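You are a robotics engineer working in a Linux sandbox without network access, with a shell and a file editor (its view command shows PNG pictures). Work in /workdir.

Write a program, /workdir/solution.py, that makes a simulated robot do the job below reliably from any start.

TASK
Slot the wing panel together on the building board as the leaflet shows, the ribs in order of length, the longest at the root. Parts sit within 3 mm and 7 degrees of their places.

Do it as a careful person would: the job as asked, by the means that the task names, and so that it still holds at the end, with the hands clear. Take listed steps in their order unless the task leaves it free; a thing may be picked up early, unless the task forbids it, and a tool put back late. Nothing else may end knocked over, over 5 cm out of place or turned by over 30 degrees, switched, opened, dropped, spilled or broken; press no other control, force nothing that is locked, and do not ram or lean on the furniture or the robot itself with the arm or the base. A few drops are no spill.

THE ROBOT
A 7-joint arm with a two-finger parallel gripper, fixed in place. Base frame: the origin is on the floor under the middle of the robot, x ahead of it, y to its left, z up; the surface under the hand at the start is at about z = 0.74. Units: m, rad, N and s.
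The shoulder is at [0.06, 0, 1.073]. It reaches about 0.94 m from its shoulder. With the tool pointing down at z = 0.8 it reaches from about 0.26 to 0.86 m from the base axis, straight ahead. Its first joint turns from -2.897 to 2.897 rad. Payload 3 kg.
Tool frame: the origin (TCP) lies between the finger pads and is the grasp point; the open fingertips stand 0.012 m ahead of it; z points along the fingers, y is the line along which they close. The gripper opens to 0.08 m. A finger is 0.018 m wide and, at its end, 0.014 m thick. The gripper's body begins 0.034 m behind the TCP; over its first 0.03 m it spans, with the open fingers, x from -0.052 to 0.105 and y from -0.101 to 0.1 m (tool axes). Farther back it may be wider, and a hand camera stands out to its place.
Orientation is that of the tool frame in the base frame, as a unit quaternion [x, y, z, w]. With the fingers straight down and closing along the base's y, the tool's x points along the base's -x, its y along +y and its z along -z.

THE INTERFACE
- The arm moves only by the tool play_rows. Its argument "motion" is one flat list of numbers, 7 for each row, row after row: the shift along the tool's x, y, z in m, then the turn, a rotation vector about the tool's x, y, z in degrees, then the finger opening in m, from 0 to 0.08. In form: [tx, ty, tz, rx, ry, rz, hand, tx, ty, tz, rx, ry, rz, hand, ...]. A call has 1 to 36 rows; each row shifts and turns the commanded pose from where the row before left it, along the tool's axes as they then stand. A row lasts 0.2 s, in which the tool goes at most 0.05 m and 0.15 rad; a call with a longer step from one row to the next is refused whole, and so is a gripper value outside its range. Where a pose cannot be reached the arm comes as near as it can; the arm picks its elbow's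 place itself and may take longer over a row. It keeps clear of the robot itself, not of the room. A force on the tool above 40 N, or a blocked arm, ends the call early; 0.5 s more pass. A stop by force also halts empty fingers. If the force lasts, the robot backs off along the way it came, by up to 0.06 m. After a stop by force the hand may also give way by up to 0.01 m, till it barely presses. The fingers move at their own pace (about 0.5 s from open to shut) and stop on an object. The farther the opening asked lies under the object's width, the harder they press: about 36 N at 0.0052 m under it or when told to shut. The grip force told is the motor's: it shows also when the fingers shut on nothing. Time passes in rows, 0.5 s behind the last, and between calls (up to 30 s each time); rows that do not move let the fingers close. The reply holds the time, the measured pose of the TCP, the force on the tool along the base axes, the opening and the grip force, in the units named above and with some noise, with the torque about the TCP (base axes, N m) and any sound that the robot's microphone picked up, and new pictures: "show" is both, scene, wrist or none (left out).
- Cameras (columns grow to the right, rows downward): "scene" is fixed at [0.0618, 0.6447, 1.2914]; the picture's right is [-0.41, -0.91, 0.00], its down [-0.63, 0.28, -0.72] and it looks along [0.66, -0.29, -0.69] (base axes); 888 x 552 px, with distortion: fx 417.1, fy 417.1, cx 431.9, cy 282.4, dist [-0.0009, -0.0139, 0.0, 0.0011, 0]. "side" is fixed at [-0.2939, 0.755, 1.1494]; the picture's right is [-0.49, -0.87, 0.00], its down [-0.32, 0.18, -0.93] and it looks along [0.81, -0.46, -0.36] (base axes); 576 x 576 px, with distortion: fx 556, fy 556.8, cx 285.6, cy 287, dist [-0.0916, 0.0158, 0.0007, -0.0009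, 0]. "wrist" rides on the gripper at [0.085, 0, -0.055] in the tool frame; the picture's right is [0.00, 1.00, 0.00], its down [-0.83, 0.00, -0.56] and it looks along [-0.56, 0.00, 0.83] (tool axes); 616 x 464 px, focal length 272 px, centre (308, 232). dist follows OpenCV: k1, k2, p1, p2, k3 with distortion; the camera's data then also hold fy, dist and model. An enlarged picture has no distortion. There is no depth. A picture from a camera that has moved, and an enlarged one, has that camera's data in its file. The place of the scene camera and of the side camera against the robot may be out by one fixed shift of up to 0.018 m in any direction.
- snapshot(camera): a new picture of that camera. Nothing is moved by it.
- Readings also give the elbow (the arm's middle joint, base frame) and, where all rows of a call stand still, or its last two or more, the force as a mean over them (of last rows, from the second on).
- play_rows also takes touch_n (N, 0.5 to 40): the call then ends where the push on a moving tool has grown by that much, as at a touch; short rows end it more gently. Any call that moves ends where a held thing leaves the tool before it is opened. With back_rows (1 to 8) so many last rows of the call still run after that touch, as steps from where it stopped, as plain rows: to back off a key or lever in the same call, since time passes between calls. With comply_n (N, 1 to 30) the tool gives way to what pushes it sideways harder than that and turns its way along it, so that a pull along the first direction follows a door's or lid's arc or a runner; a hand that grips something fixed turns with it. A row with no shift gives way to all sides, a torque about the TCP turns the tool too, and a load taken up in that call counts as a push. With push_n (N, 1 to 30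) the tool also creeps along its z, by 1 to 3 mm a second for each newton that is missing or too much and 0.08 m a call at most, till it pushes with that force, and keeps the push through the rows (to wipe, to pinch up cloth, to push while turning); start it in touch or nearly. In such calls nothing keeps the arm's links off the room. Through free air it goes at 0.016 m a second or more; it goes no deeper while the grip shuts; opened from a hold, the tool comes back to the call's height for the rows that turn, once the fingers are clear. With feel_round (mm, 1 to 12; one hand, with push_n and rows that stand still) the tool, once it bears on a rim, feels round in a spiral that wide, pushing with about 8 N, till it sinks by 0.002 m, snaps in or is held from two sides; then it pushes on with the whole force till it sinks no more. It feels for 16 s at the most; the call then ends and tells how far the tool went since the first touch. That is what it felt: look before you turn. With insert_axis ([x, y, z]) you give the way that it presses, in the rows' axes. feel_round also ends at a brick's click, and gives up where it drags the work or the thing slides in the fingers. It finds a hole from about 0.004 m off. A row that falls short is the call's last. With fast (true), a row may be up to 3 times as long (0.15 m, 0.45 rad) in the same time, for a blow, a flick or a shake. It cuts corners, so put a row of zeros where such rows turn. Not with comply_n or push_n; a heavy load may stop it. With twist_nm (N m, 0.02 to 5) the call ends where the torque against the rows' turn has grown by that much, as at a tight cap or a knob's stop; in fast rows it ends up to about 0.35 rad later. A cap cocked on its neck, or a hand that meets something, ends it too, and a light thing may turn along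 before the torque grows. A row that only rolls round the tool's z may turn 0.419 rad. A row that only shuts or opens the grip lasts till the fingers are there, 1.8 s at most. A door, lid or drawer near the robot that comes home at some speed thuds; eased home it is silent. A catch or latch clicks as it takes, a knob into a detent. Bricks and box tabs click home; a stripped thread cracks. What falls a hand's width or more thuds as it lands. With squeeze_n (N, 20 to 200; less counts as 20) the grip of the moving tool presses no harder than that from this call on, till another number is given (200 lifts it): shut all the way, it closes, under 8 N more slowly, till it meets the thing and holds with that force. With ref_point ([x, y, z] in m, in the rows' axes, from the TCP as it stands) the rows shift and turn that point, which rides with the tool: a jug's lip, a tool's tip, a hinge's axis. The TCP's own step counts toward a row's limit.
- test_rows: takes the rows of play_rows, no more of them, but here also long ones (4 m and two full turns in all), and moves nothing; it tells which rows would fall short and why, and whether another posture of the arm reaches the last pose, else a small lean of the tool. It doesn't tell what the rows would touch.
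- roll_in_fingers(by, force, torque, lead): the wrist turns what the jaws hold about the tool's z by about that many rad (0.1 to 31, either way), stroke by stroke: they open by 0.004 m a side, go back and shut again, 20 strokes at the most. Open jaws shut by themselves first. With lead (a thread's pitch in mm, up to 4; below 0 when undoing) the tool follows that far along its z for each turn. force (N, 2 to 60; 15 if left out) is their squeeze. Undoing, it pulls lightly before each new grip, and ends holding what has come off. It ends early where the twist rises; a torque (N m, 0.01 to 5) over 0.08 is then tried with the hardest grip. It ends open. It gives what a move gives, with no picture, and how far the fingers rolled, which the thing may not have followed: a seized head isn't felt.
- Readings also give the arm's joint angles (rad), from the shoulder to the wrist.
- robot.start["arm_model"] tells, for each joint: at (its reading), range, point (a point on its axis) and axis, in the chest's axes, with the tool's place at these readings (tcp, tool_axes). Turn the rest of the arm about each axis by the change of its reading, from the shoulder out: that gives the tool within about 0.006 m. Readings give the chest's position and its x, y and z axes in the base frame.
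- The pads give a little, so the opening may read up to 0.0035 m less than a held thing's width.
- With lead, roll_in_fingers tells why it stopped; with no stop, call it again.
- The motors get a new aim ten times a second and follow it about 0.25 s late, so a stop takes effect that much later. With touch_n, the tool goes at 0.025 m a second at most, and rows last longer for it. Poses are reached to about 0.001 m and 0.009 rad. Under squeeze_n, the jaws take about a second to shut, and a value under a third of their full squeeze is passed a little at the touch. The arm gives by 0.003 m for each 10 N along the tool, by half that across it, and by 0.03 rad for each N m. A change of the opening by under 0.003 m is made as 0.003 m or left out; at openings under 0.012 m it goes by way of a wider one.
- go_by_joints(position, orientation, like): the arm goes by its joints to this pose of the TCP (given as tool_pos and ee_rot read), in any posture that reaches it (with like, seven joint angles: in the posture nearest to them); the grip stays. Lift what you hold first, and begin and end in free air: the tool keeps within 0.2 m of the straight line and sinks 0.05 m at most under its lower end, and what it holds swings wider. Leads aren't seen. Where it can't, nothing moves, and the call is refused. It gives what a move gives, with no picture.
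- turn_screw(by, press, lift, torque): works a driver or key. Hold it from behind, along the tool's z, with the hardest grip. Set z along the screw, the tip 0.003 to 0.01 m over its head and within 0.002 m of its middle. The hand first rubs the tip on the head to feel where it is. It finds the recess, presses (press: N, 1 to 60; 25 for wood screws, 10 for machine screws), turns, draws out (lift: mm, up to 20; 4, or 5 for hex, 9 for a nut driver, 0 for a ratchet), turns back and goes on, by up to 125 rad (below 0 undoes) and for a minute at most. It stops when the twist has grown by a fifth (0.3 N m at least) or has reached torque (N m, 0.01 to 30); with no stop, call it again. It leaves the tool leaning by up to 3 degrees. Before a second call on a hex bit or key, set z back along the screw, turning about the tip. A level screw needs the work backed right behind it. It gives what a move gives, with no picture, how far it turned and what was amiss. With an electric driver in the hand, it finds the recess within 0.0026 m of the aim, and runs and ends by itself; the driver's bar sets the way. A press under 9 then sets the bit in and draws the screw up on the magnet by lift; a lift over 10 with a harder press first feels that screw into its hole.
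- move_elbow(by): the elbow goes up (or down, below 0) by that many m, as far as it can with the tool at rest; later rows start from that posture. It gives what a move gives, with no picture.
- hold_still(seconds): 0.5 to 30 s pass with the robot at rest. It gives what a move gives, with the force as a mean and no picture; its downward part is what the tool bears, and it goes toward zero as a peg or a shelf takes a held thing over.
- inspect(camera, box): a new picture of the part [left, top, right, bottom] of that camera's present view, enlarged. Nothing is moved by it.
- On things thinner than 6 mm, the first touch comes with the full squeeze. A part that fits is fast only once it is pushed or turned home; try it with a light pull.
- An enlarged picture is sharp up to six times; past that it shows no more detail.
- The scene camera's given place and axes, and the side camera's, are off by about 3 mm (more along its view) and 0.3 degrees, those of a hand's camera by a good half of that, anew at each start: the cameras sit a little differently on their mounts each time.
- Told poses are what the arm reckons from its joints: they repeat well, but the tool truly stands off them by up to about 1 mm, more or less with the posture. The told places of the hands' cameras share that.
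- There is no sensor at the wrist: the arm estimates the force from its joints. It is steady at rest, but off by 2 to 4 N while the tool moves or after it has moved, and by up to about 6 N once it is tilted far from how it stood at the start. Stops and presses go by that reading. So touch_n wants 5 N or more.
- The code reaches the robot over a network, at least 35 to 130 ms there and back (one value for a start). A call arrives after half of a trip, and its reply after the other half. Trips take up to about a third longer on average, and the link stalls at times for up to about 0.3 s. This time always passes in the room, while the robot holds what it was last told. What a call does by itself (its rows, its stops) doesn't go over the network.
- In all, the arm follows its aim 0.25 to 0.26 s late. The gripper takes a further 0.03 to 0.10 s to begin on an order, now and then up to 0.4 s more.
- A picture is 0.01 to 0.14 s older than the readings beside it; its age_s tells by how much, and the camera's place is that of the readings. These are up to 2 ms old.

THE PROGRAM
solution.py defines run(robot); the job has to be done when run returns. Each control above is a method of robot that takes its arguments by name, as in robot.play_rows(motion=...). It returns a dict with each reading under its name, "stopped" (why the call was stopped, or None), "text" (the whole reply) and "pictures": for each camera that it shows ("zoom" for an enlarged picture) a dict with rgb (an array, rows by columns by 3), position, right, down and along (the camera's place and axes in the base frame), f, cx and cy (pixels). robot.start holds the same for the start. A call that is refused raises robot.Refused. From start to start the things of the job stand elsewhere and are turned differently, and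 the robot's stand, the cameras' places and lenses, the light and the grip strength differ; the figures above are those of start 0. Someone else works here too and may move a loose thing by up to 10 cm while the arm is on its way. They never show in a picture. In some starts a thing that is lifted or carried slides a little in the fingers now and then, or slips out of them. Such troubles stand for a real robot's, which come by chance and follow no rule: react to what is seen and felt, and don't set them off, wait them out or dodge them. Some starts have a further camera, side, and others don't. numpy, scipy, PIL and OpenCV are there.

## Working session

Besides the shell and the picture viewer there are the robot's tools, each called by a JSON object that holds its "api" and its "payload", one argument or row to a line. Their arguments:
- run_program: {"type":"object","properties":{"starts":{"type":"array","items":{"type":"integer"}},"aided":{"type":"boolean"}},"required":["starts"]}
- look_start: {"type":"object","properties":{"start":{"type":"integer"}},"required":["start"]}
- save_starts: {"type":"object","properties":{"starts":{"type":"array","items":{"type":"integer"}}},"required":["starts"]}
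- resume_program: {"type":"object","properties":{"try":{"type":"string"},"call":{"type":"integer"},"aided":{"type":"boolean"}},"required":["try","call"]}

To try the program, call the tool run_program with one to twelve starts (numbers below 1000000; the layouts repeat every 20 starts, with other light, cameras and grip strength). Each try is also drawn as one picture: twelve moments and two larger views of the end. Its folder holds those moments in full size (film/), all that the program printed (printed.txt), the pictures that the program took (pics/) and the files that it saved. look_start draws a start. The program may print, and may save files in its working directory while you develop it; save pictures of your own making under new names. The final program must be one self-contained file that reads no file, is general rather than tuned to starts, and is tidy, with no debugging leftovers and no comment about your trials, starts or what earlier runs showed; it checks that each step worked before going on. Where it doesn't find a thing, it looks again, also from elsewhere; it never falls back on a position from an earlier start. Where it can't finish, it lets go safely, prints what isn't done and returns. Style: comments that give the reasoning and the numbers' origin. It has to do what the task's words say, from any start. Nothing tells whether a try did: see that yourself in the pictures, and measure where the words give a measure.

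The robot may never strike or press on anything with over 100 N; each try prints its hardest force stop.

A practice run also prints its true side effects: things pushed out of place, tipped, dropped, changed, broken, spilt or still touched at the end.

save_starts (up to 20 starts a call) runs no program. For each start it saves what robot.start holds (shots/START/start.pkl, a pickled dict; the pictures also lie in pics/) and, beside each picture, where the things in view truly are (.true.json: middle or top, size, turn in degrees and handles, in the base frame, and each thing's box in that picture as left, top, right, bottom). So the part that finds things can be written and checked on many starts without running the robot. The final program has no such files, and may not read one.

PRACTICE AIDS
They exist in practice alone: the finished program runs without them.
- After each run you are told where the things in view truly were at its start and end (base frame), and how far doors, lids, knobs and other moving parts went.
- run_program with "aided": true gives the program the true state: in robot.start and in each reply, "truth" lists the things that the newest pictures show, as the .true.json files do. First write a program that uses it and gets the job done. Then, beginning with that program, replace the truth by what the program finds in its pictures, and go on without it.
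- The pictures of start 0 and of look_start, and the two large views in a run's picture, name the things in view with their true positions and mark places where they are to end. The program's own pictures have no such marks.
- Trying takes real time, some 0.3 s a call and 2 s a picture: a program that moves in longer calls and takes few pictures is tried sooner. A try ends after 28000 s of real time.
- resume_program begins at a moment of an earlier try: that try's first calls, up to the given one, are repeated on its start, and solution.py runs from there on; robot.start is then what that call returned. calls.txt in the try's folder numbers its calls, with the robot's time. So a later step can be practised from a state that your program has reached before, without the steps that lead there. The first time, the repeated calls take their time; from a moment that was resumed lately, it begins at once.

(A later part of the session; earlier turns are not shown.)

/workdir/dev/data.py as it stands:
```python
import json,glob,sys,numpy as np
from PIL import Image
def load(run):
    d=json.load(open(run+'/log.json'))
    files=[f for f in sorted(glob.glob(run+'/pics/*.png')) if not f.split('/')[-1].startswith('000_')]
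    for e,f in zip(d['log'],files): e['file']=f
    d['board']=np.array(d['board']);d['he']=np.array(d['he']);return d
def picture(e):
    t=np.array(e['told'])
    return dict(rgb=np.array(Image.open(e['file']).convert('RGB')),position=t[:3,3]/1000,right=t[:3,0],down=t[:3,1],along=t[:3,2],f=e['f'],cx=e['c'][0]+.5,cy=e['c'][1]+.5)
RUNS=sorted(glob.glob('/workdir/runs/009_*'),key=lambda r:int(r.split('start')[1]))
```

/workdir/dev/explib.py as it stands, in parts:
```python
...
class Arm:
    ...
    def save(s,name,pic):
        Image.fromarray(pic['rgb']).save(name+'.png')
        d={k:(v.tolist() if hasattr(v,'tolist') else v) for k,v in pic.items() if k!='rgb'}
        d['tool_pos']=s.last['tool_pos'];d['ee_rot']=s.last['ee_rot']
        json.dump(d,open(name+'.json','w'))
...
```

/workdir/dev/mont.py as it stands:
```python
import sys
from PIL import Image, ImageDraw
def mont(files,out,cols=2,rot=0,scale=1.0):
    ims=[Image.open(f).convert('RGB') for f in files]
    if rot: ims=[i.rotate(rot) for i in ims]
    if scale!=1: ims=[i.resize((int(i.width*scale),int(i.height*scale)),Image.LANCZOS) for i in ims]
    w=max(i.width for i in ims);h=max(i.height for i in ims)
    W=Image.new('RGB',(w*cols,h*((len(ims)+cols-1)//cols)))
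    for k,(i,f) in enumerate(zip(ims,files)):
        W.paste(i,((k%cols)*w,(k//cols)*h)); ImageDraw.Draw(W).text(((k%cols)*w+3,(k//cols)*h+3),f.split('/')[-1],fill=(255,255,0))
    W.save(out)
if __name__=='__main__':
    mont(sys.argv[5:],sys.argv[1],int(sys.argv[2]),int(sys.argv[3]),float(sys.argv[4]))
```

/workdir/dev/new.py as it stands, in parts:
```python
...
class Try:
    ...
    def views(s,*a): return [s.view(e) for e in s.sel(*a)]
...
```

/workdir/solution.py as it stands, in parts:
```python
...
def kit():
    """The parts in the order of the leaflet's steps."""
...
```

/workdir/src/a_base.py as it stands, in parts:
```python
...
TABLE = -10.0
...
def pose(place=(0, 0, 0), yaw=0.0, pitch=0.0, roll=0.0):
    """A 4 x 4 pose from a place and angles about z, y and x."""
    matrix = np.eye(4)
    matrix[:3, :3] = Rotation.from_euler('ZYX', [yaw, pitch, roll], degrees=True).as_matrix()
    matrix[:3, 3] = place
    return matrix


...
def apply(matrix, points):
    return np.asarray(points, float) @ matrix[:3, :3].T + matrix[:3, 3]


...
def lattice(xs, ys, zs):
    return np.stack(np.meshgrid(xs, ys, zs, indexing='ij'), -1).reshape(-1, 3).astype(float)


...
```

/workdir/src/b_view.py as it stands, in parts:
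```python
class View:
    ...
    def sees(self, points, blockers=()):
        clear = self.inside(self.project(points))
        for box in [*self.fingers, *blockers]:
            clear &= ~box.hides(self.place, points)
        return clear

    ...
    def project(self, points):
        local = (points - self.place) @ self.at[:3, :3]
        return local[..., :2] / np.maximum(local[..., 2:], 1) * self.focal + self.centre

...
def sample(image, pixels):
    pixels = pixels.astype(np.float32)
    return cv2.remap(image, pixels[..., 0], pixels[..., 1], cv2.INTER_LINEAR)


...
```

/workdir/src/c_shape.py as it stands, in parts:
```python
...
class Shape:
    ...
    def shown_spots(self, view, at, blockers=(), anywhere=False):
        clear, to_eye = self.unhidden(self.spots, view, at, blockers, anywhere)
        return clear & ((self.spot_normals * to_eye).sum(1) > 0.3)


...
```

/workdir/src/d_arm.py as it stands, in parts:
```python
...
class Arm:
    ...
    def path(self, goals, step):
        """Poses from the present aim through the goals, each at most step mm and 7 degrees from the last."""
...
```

```bash
cd /workdir && cat src/f_job.py
```

```text
CAMERA = pose((85, 0, -55)) @ pose(yaw=90, roll=-34.2)
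STATIONS = [Box(-length, length, -width, width, TABLE, 25, pose((x, y, 0), yaw)) for x, y, yaw, length, width in (
    (-320, 95, 90, 205, 130), (0, 215, 0, 200, 75), (315, 195, 90, 100, 115), (315, -10, 90, 120, 115), (0, -95, 0, 200, 75))]
GROUND = [Box(-900, 900, -900, 900, -90, TABLE - 1), Box(*BOARD.limits[:4], -90, -1)]
WALL = Box(520, 900, -900, 900, -90, 900)
CARRY = 72


class Unfinished(Exception):
    """The job can't go on."""


def camera_at(place, heading, pitch=0.0):
    tool = tool_pose(place, heading, pitch)
    return shifted(tool, -tool[:3, :3] @ CAMERA[:3, 3])


class Job:
    def __init__(self, robot):
        self.robot = robot
        self.arm = Arm(robot)
        self.mount = Mount(CAMERA)
        self.lens = View(robot.start['pictures']['wrist'])
        self.parts = kit()
        self.leaflet = Box(-400, 400, 0, 60, 0, 300, pose((0, 240, TABLE), roll=-26))
        self.load = np.zeros((0, 3))

    def room(self, tool):
        """How far the hand and its load are from the leaflet and the wall."""
        points = np.vstack([HAND, finger_points(self.arm.opening), self.load])
        return clearance(apply(tool, points), (self.leaflet, WALL))

    def travel(self, goal):
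        arm = self.arm
        ends = [raised(tool, max(0, CARRY - tool[2, 3])) for tool in (arm.tool, goal)]
        drawn_in = [shifted(tool, np.minimum((330, 40, np.inf) - tool[:3, 3], 0)) for tool in ends]
        ways = [[ends[0], *via, ends[1], goal] for via in ([], drawn_in[:1], drawn_in[1:], drawn_in)]
        wanted = min(15, *(self.room(tool) - 1 for tool in ends))
        way = next((way for way in ways if all(self.room(tool) > wanted for tool in arm.path(way[:-1], 40)[1:])), ways[-1])
        return arm.go(*way, still=1)

    def picture(self, box=None):
        if box is None:
            picture = self.robot.snapshot(camera='wrist')['pictures']['wrist']
        else:
            picture = self.robot.inspect(camera='wrist', box=box)['pictures']['zoom']
        view = View(picture, self.arm.told()[:3, 3])
        view.at = inv(self.arm.board) @ self.mount.camera(view)
        view.prepare(self.mount.white, self.arm.tool, self.arm.width)
        return view

    def pixels(self, tool, points):
        self.lens.at = tool @ CAMERA
        return self.lens.project(points)

    def viewpoints(self, region):
        """Two tool poses that show the region whole, from near by, broadside and from well apart."""
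        corners = region.corners()
        middle = corners.mean(0)
        options = []
        for turn in range(0, 360, 15):
            heading = bearing(region.at[:3, 0]) + turn
            for tilt in (35, 24, 12):
                ray = pose(yaw=heading, pitch=90 - tilt)[:3, 0]
                for distance in range(220, 480, 25):
                    eye = middle - distance * ray
                    tool = camera_at(eye, heading)
                    pixels = self.pixels(tool, corners)
                    if self.lens.inside(pixels).all() and pixels[:, 1].max() < 1.35 * self.lens.centre[1]:
                        if self.arm.reaches(tool, 25) and self.room(tool) > 30 and eye[1] < 300:
                            end_on = np.cos(np.radians(turn)) ** 2
                            options.append((distance / 250 + 2 * end_on + abs(self.arm.twist(tool)) / 900, ray, tool))
                            break
        if not options:
            return []
        costs, rays, tools = map(np.array, zip(*options))
        apart = np.minimum(norm(rays - rays[:, None], axis=2), 1.05)
        pair = np.unravel_index(np.argmin(costs + costs[:, None] - 3 * apart), apart.shape)
        now = self.arm.numbers(self.arm.tool)[3]
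        return sorted(tools[list(pair)], key=lambda tool: abs(self.arm.numbers(tool)[3] - now))

    def look(self, region):
        views = []
        if self.arm.tool[2, 3] < CARRY - 5:
            self.arm.go(raised(self.arm.tool, CARRY - self.arm.tool[2, 3]))
        self.arm.opening = 80
        for tool in self.viewpoints(region):
            self.travel(tool)
            self.arm.raise_elbow()
            pixels = np.clip(self.pixels(self.arm.tool, region.corners()), 0, self.lens.rgb.shape[1::-1])
            views.append(self.picture([int(value) for value in (*pixels.min(0), *pixels.max(0))]))
        return views

    def find_board(self):
        arm = self.arm
        views = [View(self.robot.start['pictures'][camera]) for camera in ('wrist', 'scene')]
        for azimuth in (0, 50, -50, None):
            arm.board = rough_board(views, arm.shoulder_in_base)
            arm.go(camera_at((0, -60, 360), 90), still=2)
            view = self.picture()
            view.at = view.told
            arm.board, lines = self.mount.calibrate([view], rough_board([view], arm.shoulder_in_base))
            if lines > 90:
                return
            if azimuth is not None:
                arm.board = np.eye(4)
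                arm.go(tool_pose(400 * direction(azimuth) + (0, 0, BOARD_HEIGHT + 350), azimuth), still=2)
                views = [self.picture()]
        raise Unfinished('the building board was not found')

    def calibrate(self):
        views = []
        for place, heading, pitch in (((0, -60, 300), 90, 0), ((-300, -80, 300), 90, 0), ((-200, 30, 220), 0, 0),
                                      ((-100, -67, 115), 90, 0), ((100, -67, 115), 90, 0), ((200, 30, 220), 180, 0),
                                      ((300, -80, 300), 90, 0), ((0, 20, 260), 90, 28)):
            tool = camera_at(place, heading, pitch)
            if self.arm.reaches(tool) and self.travel(tool):
                views.append(self.picture())
        self.arm.board, lines = self.mount.calibrate(views, self.arm.board)
        if lines < 400:
            raise Unfinished('the plan on the board could not be measured')

    def find_leaflet(self):
        for x in (0, 100, -100):
            self.travel(camera_at((x, 70, 320), 90))
            foot = leaflet_foot(self.picture())
            if foot is not None:
                self.leaflet = Box(-230, 230, 0, 60, 0, 300, foot @ pose(roll=-26))
                return

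    def others(self, part):
        return [other for other in self.parts if other is not part and other.at is not None]

    def best(self, part, found):
        """The score and pose of the best sighting of this part that isn't just another part."""
        for score, at, seen in sorted(found, key=lambda sighting: -sighting[0]):
            points = apply(at, part.shape.points)
            if seen is part and all(np.mean(other.shape.box.placed(other.at).distance(points) < 1) < 0.5
                                    for other in self.others(part)):
                return score, part.right_way_up(at)
        return 0, None

    def sweeps(self, region, half, margin):
        middle = region.corners().mean(0)
        area = pose(middle * (1, 1, 0), bearing(region.at[:3, 0]))
        return [Sweep(view, area, half, margin) for view in self.look(region)]

    def standing(self, part, sweeps, yaws):
        """Sightings of the part upright on the table or a rack, or of a strip with one end off its rack."""
        rests = [(TABLE, 0), (-3, 0)] + [(TABLE, tilt) for tilt in (-1.7, 1.7) if part.shape.radius > 100]
        starts = [resting(part.shape, sweeps[0].area[:2, 3], floor, yaw, tilt) for yaw in yaws for floor, tilt in rests]
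        return sightings(part, [sweep.view for sweep in sweeps], search(part.shape, sweeps, starts, 6))

    def survey(self):
        found = []
        for station in STATIONS:
            wanted = [part for part in self.parts if part.side in (0, np.sign(station.at[0, 3]))]
            sweeps = self.sweeps(station, station.high[:2], max(part.shape.radius for part in wanted))
            for part in wanted if sweeps else ():
                found += self.standing(part, sweeps, np.arange(*((80, 100) if part.side else (0, 360)), part.shape.step))
        for score, at, seen in sorted(found, key=lambda sighting: -sighting[0]):
            for part in self.parts:
                if part.at is None and score > 0.65 and (part is seen or part.side == seen.side == 0):
                    part.at = self.best(part, [(score, at, part)])[1]

    def around(self, part, margin):
        """The box round the part, level and along it, with this margin."""
        frame = pose(part.middle * (1, 1, 0), bearing(part.at[:3, 0]))
        corners = apply(inv(frame), part.shape.box.placed(part.at).corners())
        low, high = corners.min(0) - (margin, margin, 2), corners.max(0) + (margin, margin, 8)
        return Box(*np.c_[low, high].ravel(), frame)

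    def look_closely(self, part):
        """Looks at the part where it is thought to be; returns the best score and pose."""
        shape = part.shape
        sweeps = self.sweeps(self.around(part, 18), (14, 14), shape.radius)
        if not sweeps:
            return 0, None
        views = [sweep.view for sweep in sweeps]
        yaw, pitch, roll = Rotation.from_matrix(part.at[:3, :3]).as_euler('ZYX', degrees=True)
        starts = [centred(shape, part.middle + (0, 0, up), yaw + turn * shape.step, pitch + tilt * shape.step, roll)
                  for turn in range(-4, 5) for up, tilt in ((0, 0), (3, 0), (-3, 0), (7, 0), (3, 2), (3, -2))]
        poses = search(shape, sweeps, starts, 3)
        poses += [in_depth(shape, sweeps, at, sweep.view.place)
                  for sweep in sweeps for at in search(shape, [sweep], starts[::6], 2)]
        return self.best(part, sightings(part, views, poses))

    def look_widely(self, part, region, half, yaws):
        """Looks for the part in any pose, then closely at the best guess; returns the score and pose."""
        sweeps = self.sweeps(region, half, part.shape.radius)
        if not sweeps:
            return 0, None
        every_yaw = np.arange(0, 360 / len(part.goals), part.shape.step)
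        score, at = self.best(part, self.standing(part, sweeps, every_yaw) + tumbled(part, sweeps, yaws))
        if at is None:
            return 0, None
        part.at = at
        return self.look_closely(part)

    def searches(self, part):
        """Results of ever wider looks for the part."""
        step, last = part.shape.step, np.zeros(3)
        every_yaw = np.arange(0, 360 / len(part.goals), 1.5 * step)
        if part.at is not None:
            last, yaw = part.middle, bearing(part.at[:3, 0])
            near, wide = self.around(part, 55), self.around(part, 110)
            if not part.dropped:
                yield self.look_closely(part)
            yield self.look_widely(part, near, (55, 55), yaw + 1.5 * step * np.arange(-14, 15))
            yield self.look_widely(part, wide, (110, 110), every_yaw)
        for station in sorted([*STATIONS, BOARD], key=lambda station: station.distance(last)):
            yield self.look_widely(part, station, (station.high - station.low)[:2] / 2, every_yaw)

    def find(self, part):
        best, part_at = 0.6, None
        for tries, (score, at) in enumerate(self.searches(part)):
            if score > best:
                best, part_at = score, at
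            if best > 0.8 - 0.03 * tries:
                break
        part.at, part.dropped = part_at, False
        if part.at is None:
            raise Unfinished(f'the {part.name} was not found')

    def tool_for(self, at, grip):
        """The tool's pose for this grip on a part that lies so, or None if the hand would lie on its side."""
        tool = at @ grip.at
        numbers = self.arm.numbers(tool)
        if tool[2, 2] > -0.55 or abs(numbers[5]) > (50 if grip.by_edges else 36):
            return None
        return tool_pose(numbers[:3], *numbers[3:5], np.clip(numbers[5], -22, 22) if grip.by_edges else 0)

    def obstacles(self, part):
        return [box for other in self.others(part) for box in other.obstacles()]

    def finger_gap(self, tool, grip, obstacles):
        """The room beside the fingers when they stand 1 mm off the part."""
        near = [box for box in obstacles if box.distance(tool[:3, 3]) < 70]
        return clearance(apply(tool, finger_points(grip.width + 2)), [*near, self.leaflet])

    def awkwardness(self, tool, grip, obstacles):
        arm = self.arm
        if not arm.reaches(tool) or clearance(apply(tool, finger_points(grip.width + 5)), GROUND) < 0.5:
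            return np.inf
        near = [box for box in obstacles if box.distance(tool[:3, 3]) < 130]
        hand = clearance(apply(tool, HAND), [*near, *GROUND, self.leaflet, WALL])
        gap = self.finger_gap(tool, grip, near)
        if hand < 4 or gap < 0.5:
            return np.inf
        return (2 * max(0, 4 - gap) + max(0, 15 - hand) / 3 + max(0, 40 - arm.slack(tool)) / 6
                + max(0, abs(arm.twist(tool)) - 90) / 20)

    def plan(self, part, goals):
        """The best grip and goal, or None."""
        obstacles = self.obstacles(part)
        best, choice = np.inf, None
        for grip in sorted(part.grips, key=lambda grip: grip.cost):
            if grip.cost >= best:
                break
            pick = self.tool_for(part.at, grip)
            if pick is None:
                continue
            cost = grip.cost + self.awkwardness(pick, grip, obstacles)
            for goal in goals if cost < best else ():
                put = goal @ grip.at
                turn = abs(self.arm.numbers(put)[3] - self.arm.numbers(pick)[3])
                total = cost + turn / 200 + self.awkwardness(put, grip, obstacles)
                if total < best:
                    best, choice = total, (grip, goal)
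        return choice

    def holds(self, grip):
        return max(1, grip.width - 4) < self.arm.width < grip.width + 2

    def pick(self, part, grip):
        arm = self.arm
        tool = self.tool_for(part.at, grip)
        slant = 26 * abs(tool[:3, 1] @ (part.at @ grip.at)[:3, 2])
        arm.opening = grip.width + min(6 + slant, 2 + self.finger_gap(tool, grip, self.obstacles(part)))
        if not self.travel(raised(tool, 40)):
            return False
        view = self.picture()
        at = refine(part.shape, [view], part.at, (0.5, 3, 0.5, 0.3, 0.2, 2))
        edges, colours = agreement(part.shape, [view], at, least=0)
        if edges < 0.35 or colours < 0.15:
            return False
        part.at = at
        tool = self.tool_for(at, grip)
        arm.go(raised(tool, 30), tool, step=10, touch_n=10)
        if norm(arm.tool[:3, 3] - tool[:3, 3]) > 0.7:
            arm.go(tool, step=4, touch_n=10)
        if arm.tool[2, 3] > tool[2, 3] + 1.5:
            return False
        if grip.by_edges:
            arm.go(tool @ pose((0, 0, 3)), step=1, touch_n=5)
        arm.grip(0)
        return self.holds(grip)

    def seat(self, tool):
        arm = self.arm
        for push in (8, 12):
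            arm.go(raised(tool, -2), step=4, touch_n=push)
            if arm.tool[2, 3] < tool[2, 3] + 1:
                return
        arm.play(arm.rest(3), push_n=12, feel_round=3, insert_axis=[float(v) for v in -arm.tool[2, :3]])
        arm.trim(1.0)
        off = tool[:3, 3] - arm.tool[:3, 3]
        arm.go(shifted(arm.tool, off * (1, 0, 0)), shifted(arm.tool, off * (1, 1, 0)), step=1, touch_n=6)

    def move(self, part, grip, goal, slot=False):
        """Takes the part to the goal; True if it got there in the hand."""
        arm, arrived = self.arm, False
        if self.pick(part, grip):
            miss = (inv(arm.tool) @ part.at @ grip.at)[:3, 3]
            held = pose(miss * (1, 0, 1)) @ inv(grip.at)
            self.load = apply(held, part.shape.box.skin(20))
            put = goal @ inv(held)
            above = raised(put, max(34 - goal[2, 3], 15))
            arrived = (arm.go(raised(arm.tool, 20), step=10) and self.travel(raised(above, 5)) and arm.go(above)
                       and self.holds(grip))
            if arrived and slot:
                self.seat(put)
            elif self.holds(grip):
                arm.go(put if arrived else raised(arm.tool, -100), step=4, touch_n=8)
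            part.dropped = not self.holds(grip)
            part.at = arm.tool @ held
            if part.dropped:
                part.at = raised(part.at, 8 - part.middle[2])
            self.load = np.zeros((0, 3))
        else:
            grip.cost += 3
        arm.grip(max(grip.width + 4, 8))
        arm.go(raised(arm.tool, 25), raised(arm.tool, max(30, CARRY - arm.tool[2, 3])), step=15)
        return arrived and not part.dropped

    def parking_places(self, part):
        long = part.shape.radius > 40
        places = [resting(part.shape, (x, y), TABLE, yaw) for x in (0, -70, 70, -140, 140)
                  for y in ((-110,) if long else (185, -110)) for yaw in ((0, 180) if long else (90, 45, 135, 0, 180))]
        obstacles = [self.leaflet, *self.obstacles(part)]
        return [at for at in places if clearance(apply(at, part.shape.points), obstacles) > 30]

    def park(self, part):
        choice = self.plan(part, self.parking_places(part))
        if choice:
            self.move(part, *choice)
        return bool(choice)

    def stand_up(self, part):
        """Lays a plate over the board's near edge so that its lower edge tips down to the mat, and pushes that edge
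        towards the board till the plate leans steeply enough to be gripped by its faces."""
        arm, shape, edge = self.arm, part.shape, BOARD.low[1]
        overhang = 0.42 * shape.box.high[2] + 3.8
        goals = [pose((x - np.cos(np.radians(yaw)) * shape.middle[0], edge - overhang, 1.5), yaw, 0, roll)
                 for x in (0, 10, -10, 20, -20, 30, -30) for yaw, roll in ((0, -90), (180, 90))]
        choice = self.plan(part, goals)
        if choice and self.move(part, *choice):
            goal = choice[1]
            x = apply(goal, shape.middle / 2)[0]
            start = tool_pose((x, edge - 45, TABLE + TIP), 90)
            arm.opening = 0
            self.travel(raised(start, 12))
            arm.go(raised(start, -3), step=2, touch_n=5)
            height = min(arm.tool[2, 3], TABLE + TIP + 1) + 0.5
            arm.go(tool_pose((x, edge - 35, height), 90), tool_pose((x, edge - 9 - 6, height), 90), step=2, touch_n=12)
            arm.go(tool_pose((x, edge - 25, height + 3), 90), tool_pose((x, edge - 25, CARRY), 90), step=10)
            part.at = pose((goal[0, 3], edge - 5, TABLE), bearing(goal[:3, 0]), 0, -20 * goal[0, 0])
        return bool(choice)

    def fit_in(self, part):
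        for attempt in range(10):
            self.find(part)
            if part.seated() or attempt > 4 and part.seated((2.6, 2.4, 7)):
                return
            choice = self.plan(part, part.goals)
            if choice:
                self.move(part, *choice, slot=True)
            elif not (self.stand_up(part) or self.park(part)):
                raise Unfinished(f'the {part.name} cannot be gripped where it lies')
        raise Unfinished(f'the {part.name} does not go into its place')

    def build(self):
        self.find_board()
        self.calibrate()
        self.find_leaflet()
        self.survey()
        for part in self.parts:
            self.fit_in(part)
        self.check_panel()

    def check_panel(self):
        views = self.look(Box(-175, 175, -50, 135, 0, 32))
        for part in self.parts:
            part.sc, part.at = fit(part.shape, views, part.at)


def run(robot):
    job = Job(robot)
    try:
        job.build()
    except Unfinished as reason:
        print('Not done:', reason)
```

```bash
cd /workdir && cat dev/wrap.py dev/rep.py dev/new.py; cat /tmp/t10.py; ls runs/012_start29 runs/012_start29/pics | head -50
```

```text
# ---------------------------------------------------------------- dev only: logging
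import json, time, traceback
np.set_printoptions(precision=1, suppress=True, linewidth=250)
_F = None; _J = None; _LOG = []; _N = [0]
def note(*a):
    print('%6.1f c%d' % (_J.arm.reply['clock'], _N[0]), *a, file=_F, flush=True)
def n6(m):
    return None if m is None else np.r_[m[:3, 3], Rotation.from_matrix(m[:3, :3]).as_euler('ZYX', degrees=True)]
class Spy:
    def __init__(s, r): s.r = r; s.start = r.start; s.Refused = r.Refused
    def __getattr__(s, k):
        f = getattr(s.r, k)
        def g(**kw):
            t = f(**kw); _N[0] += 1; s.truth = t.get('truth') or []
            if t.get('stopped'):
                txt = str(t['stopped']).split(';')[0].replace('the force on the tool changed by as much as was asked', 'touch')
                note('   STOP' if 'touch' not in txt and 'feel_round' not in kw else '   stop', k, txt[:140], apply(inv(_J.arm.board), 1000 * np.array(t['tool_pos'])), np.array(t['force']), 'w%.1f' % (1000 * t['grip_width']))
            for l in t['text'].split('\n'):
                if 'sound' in l or 'hear' in l or 'short' in l: note('   TEXT', l[:160])
            return t
        return g
_TAG = ['']
def _wrap(cls, name, after):
    f = getattr(cls, name)
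    def g(s, *a, **k):
        t = time.process_time(); old = _TAG[0]
        if cls is Job and name in ('survey', 'look_closely', 'look_widely', 'pick', 'calibrate', 'find_leaflet', 'find_board', 'check_panel'):
            _TAG[0] = name + ':' + (a[0].name if a and isinstance(a[0], Part) else '')
        r = f(s, *a, **k); _TAG[0] = old
        after(s, r, time.process_time() - t, *a, **k); return r
    setattr(cls, name, g)
def _pic(s, v, t, box=None):
    _LOG.append(dict(tag=_TAG[0], told=v.told.tolist(), f=v.focal, c=v.centre.tolist(), tool=s.arm.told().tolist(), grip=s.arm.width, at=v.at.tolist(),
                     board=s.arm.board.tolist(), white=s.mount.white.tolist(), truth=s.robot.truth, q=s.arm.reply['joint angles'], call=_N[0]))
_wrap(Job, 'picture', _pic)
_wrap(Mount, 'calibrate', lambda s, r, t, v, b: note('cal', len(v), n6(r[0]), r[1], n6(s.correction), s.white * 100, 't%.1f' % t))
_wrap(Job, 'find_leaflet', lambda s, r, t: note('leaflet', n6(s.leaflet.at), 'shoulder', s.arm.shoulder))
_wrap(Job, 'survey', lambda s, r, t: note('survey t%.1f' % t, *['\n      %s %s %s' % (q.name, n6(q.at), getattr(q, 'sc', '')) for q in s.parts]))
_wrap(Job, 'best', lambda s, r, t, p, f: setattr(p, 'sc', ['%d%s' % (100 * x[0], '' if x[2] is p else x[2].name[-2:]) for x in sorted(f, key=lambda x: -x[0])[:3]]))
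_wrap(Job, 'look_closely', lambda s, r, t, p: note('close', p.name, r[0] > 0.8, '%d' % (100 * r[0]), n6(r[1]), *getattr(p, 'sc', ''), 'was', n6(p.at), 't%.1f' % t))
_wrap(Job, 'look_widely', lambda s, r, t, p, g, h, y: note('WIDE', p.name, g.corners().mean(0)[:2], h[0], '%d' % (100 * r[0]), 't%.1f' % t))
_wrap(Job, 'stand_up', lambda s, r, t, p: note('STAND', p.name, r))
_wrap(Job, 'plan', lambda s, r, t, p, g: note('  plan', *((n6(r[0].at @ DOWN)[:5], r[0].width, n6(r[1])[:4]) if r else (None,)), 't%.1f' % t))
_wrap(Job, 'pick', lambda s, r, t, p, g: note('  pick' if r else '  PICKFAIL', n6(p.at), 'w%.1f' % s.arm.width, s.arm.tool[:3, 3] - (p.at @ g.at)[:3, 3]))
_wrap(Job, 'seat', lambda s, r, t, tool, *a: note('  seat', s.arm.tool[:3, 3] - tool[:3, 3], np.array(s.arm.reply['force'])))
_wrap(Job, 'check_panel', lambda s, r, t: note('panel', *['%s:%d%s' % (q.name[:2] + q.name[-1], 100 * q.sc if np.isscalar(q.sc) else -1, q.misfit()) for q in s.parts]))
_init = Job.__init__
def _init2(s, robot):
    global _J
    _init(s, robot); _J = s
Job.__init__ = _init2
_run = run
def run(robot):
    global _F
    _F = open('log.txt', 'w')
    try:
        _run(Spy(robot))
    except Exception:
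        note(traceback.format_exc()); print(traceback.format_exc()[-200:])
    note('END cpu %.0f' % time.process_time())
    json.dump(_LOG, open('log.json', 'w'))
import sys,glob,re
for r in sorted(glob.glob('/workdir/runs/%s_*'%sys.argv[1]),key=lambda r:int(r.split('start')[1])):
    try: L=open(r+'/log.txt').read().split('\n')
    except: print(r,'no log');continue
    L=[re.sub(' +',' ',l).replace('[ ','[').replace(' ]',']') for l in L]
    picks=sum(' pick ' in l for l in L);feel=sum('stop' in l and 'touch' not in l and 'STOP' not in l for l in L)
    print('==',r.split('/')[-1],'picks',picks,'feel',feel,open(r+'/printed.txt').read().strip()[-150:],L[-2])
    cur=''
    for l in L:
        if ' close ' in l: cur=l.split(' close ')[1].split(' True')[0].split(' False')[0]
        if re.search('STOP|TEXT|FAIL|False|None|Error',l): print('   ',cur,'|',l.replace('play_rows stopped in ','').replace(' (the readings are from after the stop)','').replace('the force on the tool passed its limit at','F')[:170])
import sys,pickle,os,glob,json,time;sys.path[:0]=['/workdir/dev','/workdir']
import numpy as np
from PIL import Image
from mont import mont
np.set_printoptions(precision=1,suppress=True,linewidth=220)
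exec(compile(''.join(open(f).read() for f in sorted(glob.glob('/workdir/src/*.py'))),'src','exec'))
def n6(m): return None if m is None else np.r_[m[:3,3],Rotation.from_matrix(m[:3,:3]).as_euler('ZYX',degrees=True)]
class Try:
    def __init__(s,name):
        s.dir=glob.glob('/workdir/runs/%s'%name.replace('_','_start'))[0];s.log=json.load(open(s.dir+'/log.json'))
        F=[f for f in sorted(glob.glob(s.dir+'/pics/*.png'),key=lambda f:int(f.split('/')[-1].split('_')[0])) if not f.split('/')[-1].startswith('000_')]
        for e,f in zip(s.log,F[-len(s.log):]): e['file']=f
    def sel(s,tag,lo=0,hi=1e9): return [e for e in s.log if e['tag'].startswith(tag) and lo<=e['call']<=hi]
    def view(s,e):
        t=np.array(e['told']);v=View(dict(rgb=np.array(Image.open(e['file']).convert('RGB')),position=t[:3,3]/1000,right=t[:3,0],down=t[:3,1],along=t[:3,2],f=e['f'],cx=e['c'][0]+.5,cy=e['c'][1]+.5),np.array(e['tool'])[:3,3])
        v.at=np.array(e['at']);v.tool=inv(np.array(e['board']))@np.array(e['tool']);v.prepare(np.array(e['white']),v.tool,e['grip']);v.e=e;return v
    def views(s,*a): return [s.view(e) for e in s.sel(*a)]
def draw(v,sh,at,im=None,col=(255,255,0),k=1):
    im=cv2.resize(v.rgb,None,fx=k,fy=k) if im is None else im
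    for p in (v.project(apply(at,sh.points[sh.shown_edges(v,at)]))+.5)*k-.5: cv2.circle(im,(int(p[0]*16),int(p[1]*16)),10,col,-1,cv2.LINE_AA,4)
    return im
import sys;sys.path.insert(0,'/workdir/dev')
from new import *
P=kit()
for n in ('012_29','012_25'):
    t=Try(n);V=t.views('survey',0,50)
    S=[Sweep(v,pose((0,215,0)),(200,75),30) for v in V[2:4]];p=P[10]
    st=[resting(p.shape,(0,215),f,y) for y in np.arange(0,360,p.shape.step) for f in (-10,-3)]
    for at in search(p.shape,S,st,4):
        sc,a=fit(p.shape,V[2:4],at);print(n,n6(at),n6(a),np.round(100*np.array(agreement(p.shape,V[2:4],a))))
    t0=time.time();print([(round(s,2),n6(a)) for s,a,_ in tumbled(p,S,np.arange(0,360,1.5*p.shape.step))],time.time()-t0)
runs/012_start29:
calls.txt
film
film.png
log.json
log.txt
pics
printed.txt
solution.py

runs/012_start29/pics:
000_scene.json
000_scene.png
000_side.json
000_side.png
000_wrist.json
000_wrist.png
002_wrist.json
002_wrist.png
005_wrist.json
005_wrist.png
007_wrist.json
007_wrist.png
010_wrist.json
010_wrist.png
012_wrist.json
012_wrist.png
015_wrist.json
015_wrist.png
017_wrist.json
017_wrist.png
020_wrist.json
020_wrist.png
022_wrist.json
022_wrist.png
025_wrist.json
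025_wrist.png
028_zoom.json
028_zoom.png
032_zoom.json
032_zoom.png
035_zoom.json
035_zoom.png
039_zoom.json
039_zoom.png
043_zoom.json
043_zoom.png
047_zoom.json
047_zoom.png
051_zoom.json
```

View /workdir/start0/pics/000_scene.png

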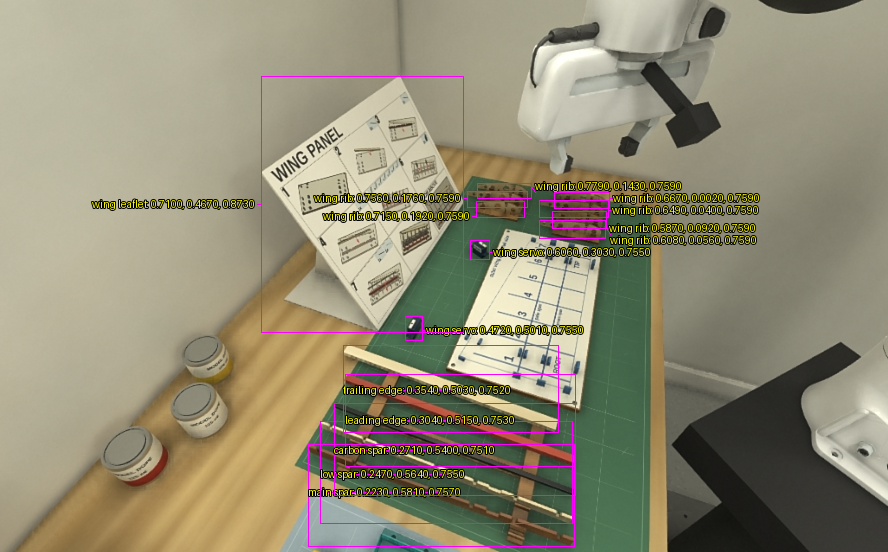

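```bash
cd /workdir && cat dev/mont.py; cat > /tmp/t11.py <<'E'
import sys;sys.path.insert(0,'/workdir/dev')
from new import *
P=kit();ims=[]
for n in ('012_29','012_25'):
    t=Try(n);V=t.views('survey',0,50)
    ims+=[v.rgb for v in V[2:4]]
    print([v.rgb.shape for v in V[2:4]], V[2].e['white'], V[2].grain)
H=max(i.shape[0] for i in ims);W=max(i.shape[1] for i in ims)
out=np.zeros((2*H,2*W,3),np.uint8)
for k,i in enumerate(ims): out[k//2*H:k//2*H+i.shape[0],k%2*W:k%2*W+i.shape[1]]=i
Image.fromarray(out).save('/tmp/a.png');print(out.shape)
E
python3 /tmp/t11.py; python3 /tmp/t10.py
```

```text
import sys
from PIL import Image, ImageDraw
def mont(files,out,cols=2,rot=0,scale=1.0):
    ims=[Image.open(f).convert('RGB') for f in files]
    if rot: ims=[i.rotate(rot) for i in ims]
    if scale!=1: ims=[i.resize((int(i.width*scale),int(i.height*scale)),Image.LANCZOS) for i in ims]
    w=max(i.width for i in ims);h=max(i.height for i in ims)
    W=Image.new('RGB',(w*cols,h*((len(ims)+cols-1)//cols)))
    for k,(i,f) in enumerate(zip(ims,files)):
        W.paste(i,((k%cols)*w,(k//cols)*h)); ImageDraw.Draw(W).text(((k%cols)*w+3,(k//cols)*h+3),f.split('/')[-1],fill=(255,255,0))
    W.save(out)
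if __name__=='__main__':
    mont(sys.argv[5:],sys.argv[1],int(sys.argv[2]),int(sys.argv[3]),float(sys.argv[4]))
[(464, 616, 3), (464, 616, 3)] [1.1414885250589832, 1.0, 0.8623476572551405] 0.027532786
[(464, 616, 3), (464, 616, 3)] [1.0380952380952382, 1.0, 0.8878504672897196] 0.05898776
(928, 1232, 3)
012_29 [ 69. 281.  -3.   0.   0.   0.] [ 68.7 282.1  -5.1  -0.   -0.3   1.2] [36. 42.]
012_29 [  84.   281.    -3.  -178.4    0.     0. ] [ 84.5 282.2  -5.4 179.9  -1.1  -1.6] [36. 39.]
012_29 [106.5 281.   -3.    0.    0.    0. ] [110.7 282.1  -4.7  -1.1  -3.5   2.7] [32. 38.]
012_29 [ 115.5  281.    -3.  -178.4    0.     0. ] [116.1 282.1  -4.1 178.9   4.6  -2.9] [30. 37.]
[(np.float64(0.59), array([ 69.3, 297. ,   3.2, 179. ,  -0.5, -33.7])), (np.float64(0.51), array([131.1, 291. , -15.5, 170.9,   6.3, -20.5])), (np.float64(0.51), array([ 87.2, 296.9,   2.6,  -1.6,  -8.7,  34.1])), (np.float64(0.58), array([ 91.3, 296.6,   3.3,  -0.9,  -0.3,  33.4])), (np.float64(0.51), array([  93.8,  291.7,  -13.8, -171.4,  -10.7,  -23.1])), (np.float64(0.54), array([102.6, 281.5, -14.5,  -2.2,   3.5,   0.1])), (np.float64(0.52), array([109.4, 282.6, -17.8,  -0.3,  -0.9,   1.9])), (np.float64(0.53), array([172.4, 282.4, -34.8,  -0.9,  -8.5,   1.2])), (np.float64(0.55), array([148.6, 280.8, -16.9,  -4.2,  -5. ,   0.1])), (np.float64(0.58), array([ 84.4, 281.9, -16.7,  -0. ,  -2.8,  -0.1])), (np.float64(0.54), array([141.3, 281. , -17.1,  -3.3,  -3.4,  -0.1]))] 9.49738073348999
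012_25 [  36.   162.5  -10.  -178.4    0.     0. ] [ 36.4 162.   -9.4 179.4   0.8   0.3] [47. 23.]
012_25 [ 22.5 162.5 -10.   -1.1   0.    0. ] [ 22.4 162.4  -9.7  -1.   -0.5   0.1] [29. 19.]
012_25 [ 63.  272.   -3.  177.3   0.    0. ] [ 61.9 271.   -4.1 176.6  -1.3   1.7] [25. 13.]
012_25 [ 54.  272.   -3.   -1.1   0.    0. ] [ 56.8 271.2  -4.5  -3.2   0.2  -1.9] [29. 12.]
[(np.float64(0.58), array([ 36.4, 162. ,  -9.4, 179.2,   0.7,   0.2]))] 9.075916290283203
```

View /tmp/a.png

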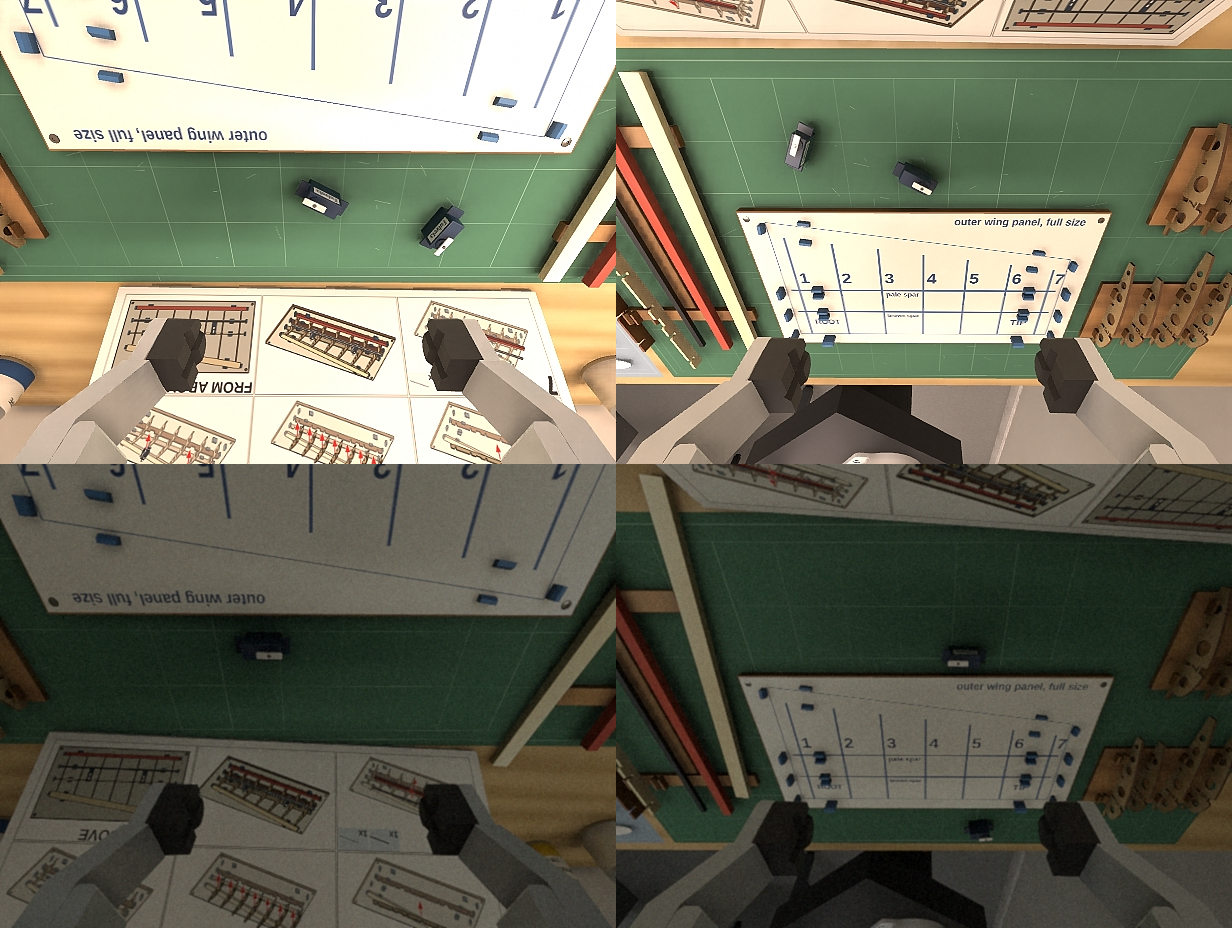

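```bash
cd /workdir && cat dev/parts.py dev/offline.py | head -120; ls runs/009_start10 runs/010_start21; head -c 1500 runs/012_start29/log.txt; grep -n "close" runs/012_start28/log.txt | head -8
```

```text
from offline import *
RL=(152,144,138,130,124,116,109)
SH={'te':('trailing edge',None,strip_shape(16,8,'cream')),'main':('main spar',None,spar_shape(19,9,'brown')),'low':('low spar',None,spar_shape(15,7,'cream')),
 'le':('leading edge',None,strip_shape(10,10,'red')),'carbon':('carbon spar',None,strip_shape(6,6,'black')),'servo':('wing servo',None,servo_shape())}
for k in range(7): SH['rib%d'%k]=('wing rib',RL[k],rib_shape(110.4-7.03*k))
def true_pose(r,V,tag):
    name,L,sh=SH[tag];T=[t for v in V for t in r.truth(v.e,name,L)]
    if not T: return None
    mid=np.mean([v.back(np.array([[308.,232]]),5)[0] for v in V],0)
    c,y,tl=min(T,key=lambda t:norm(t[0]-mid))
    if tl>10: return None
    y=y+90 if tag=='servo' else y%180
    return pose(c,y)@pose(-sh.middle)
def draw(v,sh,at,im=None,col=(255,255,0),k=1):
    im=cv2.resize(v.rgb,None,fx=k,fy=k) if im is None else im
    for p in (v.project(apply(at,sh.points[sh.shown_edges(v,at)]))+.5)*k-.5: cv2.circle(im,(int(p[0]*16),int(p[1]*16)),10,col,-1,cv2.LINE_AA,4)
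    return im
import sys,pickle,os;sys.path[:0]=['/workdir/dev','/workdir']
from data import *
np.set_printoptions(precision=2,suppress=True,linewidth=200)
src=''.join(open(f).read() for f in sorted(glob.glob('/workdir/src/[a-c]*.py')))
exec(compile(src,'src','exec'))
CAMERA=np.array([[0,-0.8269,-0.5623,85],[1,0,0,0],[0,-0.5623,0.8269,-55],[0,0,0,1.]])
class Run:
    def __init__(s,r):
        s.name=r.split('start')[1];s.d=load(r);s.log=s.d['log'];s.m=Mount(CAMERA);c=r+'/cal.pkl'
        if os.path.exists(c): s.board,s.m.__dict__=pickle.load(open(c,'rb'))
        else:
            s.board,g=s.m.calibrate([View(picture(e),np.array(e['tool'])[:3,3]) for e in s.log[:8]],shifted(s.d['board'],(0,0,-2)));pickle.dump((s.board,s.m.__dict__),open(c,'wb'))
    def entries(s,tag): return [e for e in s.log if e['tag']==tag]
    def view(s,e):
        v=View(picture(e),np.array(e['tool'])[:3,3]);v.at=inv(s.board)@s.m.camera(v);v.tool=inv(s.board)@np.array(e['tool']);v.e=e
        if 'prepare' in dir(v): v.prepare(s.m.white,v.tool,e['grip'])
        return v
    def views(s,tag): return [s.view(e) for e in s.entries(tag)]
    def truth(s,e,name,L=None):
        return [(apply(inv(s.board),1000*np.array(t['centre'])),t['yaw']-bearing(s.board[:3,0]),t['tilt']) for t in e['truth'] if t['name']==name and (L is None or abs(1000*max(t['size'])-L)<2.5)]
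runs/009_start10:
cal.pkl
calls.txt
film
film.png
log.json
log.txt
pics
printed.txt
solution.py

runs/010_start21:
calls.txt
film
film.png
log.txt
pics
printed.txt
solution.py
   3.8 c2 cal 1 [450.9 289.4 749.  -45.    0.    0. ] 266 [-0.   0.  -0.   0.1  0.1  0.1] [113.5 100.   86.8] t0.0
  30.1 c18 cal 8 [450.8 288.8 750.4 -45.    0.    0. ] 1722 [-0.2  0.2 -1.2 -0.   0.   0.1] [114.1 100.   86.2] t0.6
  32.9 c20 leaflet [-17.  284.8 -10.   -0.7   0.  -26. ] shoulder [ -72.  -480.5  322.5]
 101.6 c46 survey t14.0 
      trailing edge [-230.    94.7   -2.3   88.7   -0.    -0.1] [62] 
      brown spar [-385.6   95.9  -10.3   91.1   -0.1   -0.2] [77, 50] 
      pale spar [-336.1   64.3   -2.4   94.2   -0.1   -0.1] [59] 
      rib 1 [315.3 -19.6  -4.5  90.    0.1  -0.1] [103, 72, 67, 56, 52] 
      rib 2 [295.2 155.2  -4.3  90.   -0.   -0. ] [101, 56, 54] 
      rib 3 [235.2 -19.6  -4.4  90.    0.1  -0.1] [96, 60, 54] 
      rib 4 [335.1 155.1  -4.3  90.   -0.1   0. ] [102, 62] 
      rib 5 [355.4 -19.6  -4.4  90.    0.   -0.2] [108, 72] 
      rib 6 [275.1 -19.6  -4.5  90.    0.    0.2] [107, 82, 74, 60, 57] 
      rib 7 [255.2 155.2  -4.3  89.9   0.1  -0.2] [96, 88, 71] 
      servo 1 [ -7.5 175.7  -9.6 -28.   -0.4   0.2] [78] 
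      servo 2 None [78] 
      leading edge [-268.4  100.1   -2.2   90.    -0.2   -1.5] [101, 87, 81, 77, 75] 
      carbon spar [-304.5  100.3   -2.5   90.    -0.1   -1.4] [95, 82, 81, 77, 74]
 113.7 c51 close trailing edge True [-230.1   94.4   -2.1   88.7   -0.1   -0.9] [84, 71]  q [ 1.6  0.5 -0.5  2.   0.3  0.7  1.5] t0.4
 113.7 c51   plan [-0.   0.  12.5  0.  -0. ] 16.0 [  0.   98.8   0.  172. ] t0.0
 122.2 c56   pick [19: 109.8 c50 close trailing edge True [-225.9  137.3   -2.7   87.6    0.     0.2] [116, 51]  q [ 1.4  0.7 -0.3  1.6  0.3  0.9  1.6] t0.4
23: 141.2 c65 close trailing edge True [  0.3  99.4  -0.3 172.    0.   -1.5] [105, 91] [0.6 0.4 1.5] q [ 0.9  0.4 -0.2  2.1  0.1  0.7  0. ] t0.3
24: 150.7 c69 close brown spar True [-371.6  100.    -2.    90.     0.    -0.2] [96, 58, 55]  q [ 1.   0.7  0.2  1.6 -0.2  0.9 -1. ] t0.4
29: 181.6 c84 close brown spar True [  -0.1    0.2   -0.6 -180.    -0.1   -0.1] [106, 69, 69, 58] [0.3 0.7 0.1] q [ 0.9  0.1 -0.1  2.4  0.   0.6 -0.1] t0.5
30: 192.4 c89 close pale spar True [-338.8  100.    -2.3   90.     0.     0.3] [99, 62, 58]  q [ 0.9  0.7  0.3  1.6 -0.2  0.9 -1. ] t0.4
35: 225.8 c106 close pale spar True [  -0.3   36.4   -0.4 -180.    -0.     0.3] [88, 58, 58, 58] [0.6 0.5 0.3] q [ 0.5  0.4  0.2  2.  -0.1  0.7 -3.1] t0.4
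36: 237.8 c111 close rib 1 True [315.1 -19.8  -4.4  90.    0.1   0. ] [116, 59]  q [ 0.6  0.5 -0.4  1.9  0.2  0.8  0.9] t0.4
41: 286.6 c129 close rib 1 True [-150.4    0.9   -0.4   89.9    0.     0. ] [119, 56] [0.8 0.5 0.1] q [ 0.7  0.3  0.3  2.1 -0.2  0.7 -1.3] t0.5
```

```bash
cd /workdir && cat > dev/tones.py <<'E'
import sys,re;sys.path.insert(0,'/workdir/dev')
from new import *
P={p.name:p for p in kit()}
D={}
for r in sorted(glob.glob('/workdir/runs/012_*')):
    n=r.split('/')[-1].replace('_start','_');t=Try(n)
    cal=t.views('calibrate')
    blank=lattice((-125,-75,-25,25,75,125),(-25,18,75),[0])
    ring=lattice(np.arange(-180,181,15),(165,180,195,-80,-95),[TABLE])
    def col(V,pts):
        out=[sample(v.rgb,v.project(pts[v.sees(pts)][None]))[0] for v in V if v.sees(pts).sum()>0]
        return np.vstack(out).astype(float)
    b=col(cal,blank);m=col(cal,ring);m=m[m[:,1]>1.15*m[:,0]]
    d=dict(board=np.median(b,0),mat=np.median(m,0),white=np.array(cal[-1].e['white']),samples=[],closes=[])
    for l in open(r+'/log.txt'):
        g=re.match(r'\s*[\d.]+ c(\d+) close (.*?) True \[(.*?)\]',l)
        if not g: continue
        c=int(g[1]);p=P[g[2]];x=np.array(g[3].split(),float);at=pose(x[:3],*x[3:])
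        d['closes'].append((g[2],c,x))
        for v in t.views('look_closely',c-5,c)[-2:]:
            sh=p.shape;shown=sh.shown_spots(v,at)
            rgb=cv2.GaussianBlur(v.rgb,(0,0),.8)
            for tone in set(sh.spot_tones[shown]):
                k=shown&(sh.spot_tones==tone)
                d['samples'].append((g[2],tone,sample(rgb,v.project(apply(at,sh.spots[k])[None]))[0].astype(float),(sh.spot_normals[k]@at[:3,:3].T)[:,2],abs(at[0,3])<170 and -50<at[1,3]<130))
    D[n]=d;print(n,d['board'],d['mat'],100*d['white'],100*d['mat']/d['mat'][1],100*d['mat']/d['board'])
pickle.dump(D,open('/tmp/tones.pkl','wb'))
E
python3 dev/tones.py
```

```text
Traceback (most recent call last):
  File "/workdir/dev/tones.py", line 13, in <module>
    b=col(cal,blank);m=col(cal,ring);m=m[m[:,1]>1.15*m[:,0]]
  File "/workdir/dev/tones.py", line 12, in col
    return np.vstack(out).astype(float)
           ~~~~~~~~~^^^^^
ValueError: need at least one array to concatenate
```

```bash
cd /workdir && sed -i "s/cal=t.views('calibrate')/cal=t.views('',3,18)/; s/white=np.array(cal\[-1\].e\['white'\])/white=np.array(t.log[-1]['white'])/" dev/tones.py && python3 dev/tones.py
```

```text
012_22 [205. 199. 181.] [66.  97.5 75. ] [103.2 100.   90.9] [ 67.7 100.   76.9] [32.2 49.  41.4]
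012_23 [218. 207. 185.] [ 69. 100.  75.] [105.1 100.   89.4] [ 69. 100.  75.] [31.7 48.3 40.5]
012_24 [205. 190. 163.] [68. 95. 69.] [107.5 100.   85.9] [ 71.6 100.   72.6] [33.2 50.  42.3]
012_25 [117.5 113.  101.5] [35. 54. 38.] [103.8 100.   88.8] [ 64.8 100.   70.4] [29.8 47.8 37.4]
012_26 [225. 209. 179.] [ 77. 108.  78.] [107.1 100.   86.1] [ 71.3 100.   72.2] [34.2 51.7 43.6]
012_27 [202. 196. 172.] [64. 93. 69.] [103.8 100.   87.4] [ 68.8 100.   74.2] [31.7 47.4 40.1]
012_28 [227.5 226.  205. ] [ 75. 112.  86.] [101.2 100.   90.6] [ 67.  100.   76.8] [33.  49.6 42. ]
012_29 [255.  254.  224.5] [ 98. 129.  94.] [114.1 100.   86.2] [ 76.  100.   72.9] [38.4 50.8 41.9]
012_30 [187. 187. 178.] [59. 91. 74.] [ 99.4 100.   95.2] [ 64.8 100.   81.3] [31.6 48.7 41.6]
012_32 [218. 219. 198.] [ 70. 107.  82.] [ 99.5 100.   90.3] [ 65.4 100.   76.6] [32.1 48.9 41.4]
012_34 [214. 204. 181.] [68. 98. 73.] [104.9 100.   89.2] [ 69.4 100.   74.5] [31.8 48.  40.3]
012_35 [213. 207. 180.] [ 76. 107.  75.] [103.8 100.   86.1] [ 71.  100.   70.1] [35.7 51.7 41.7]
```

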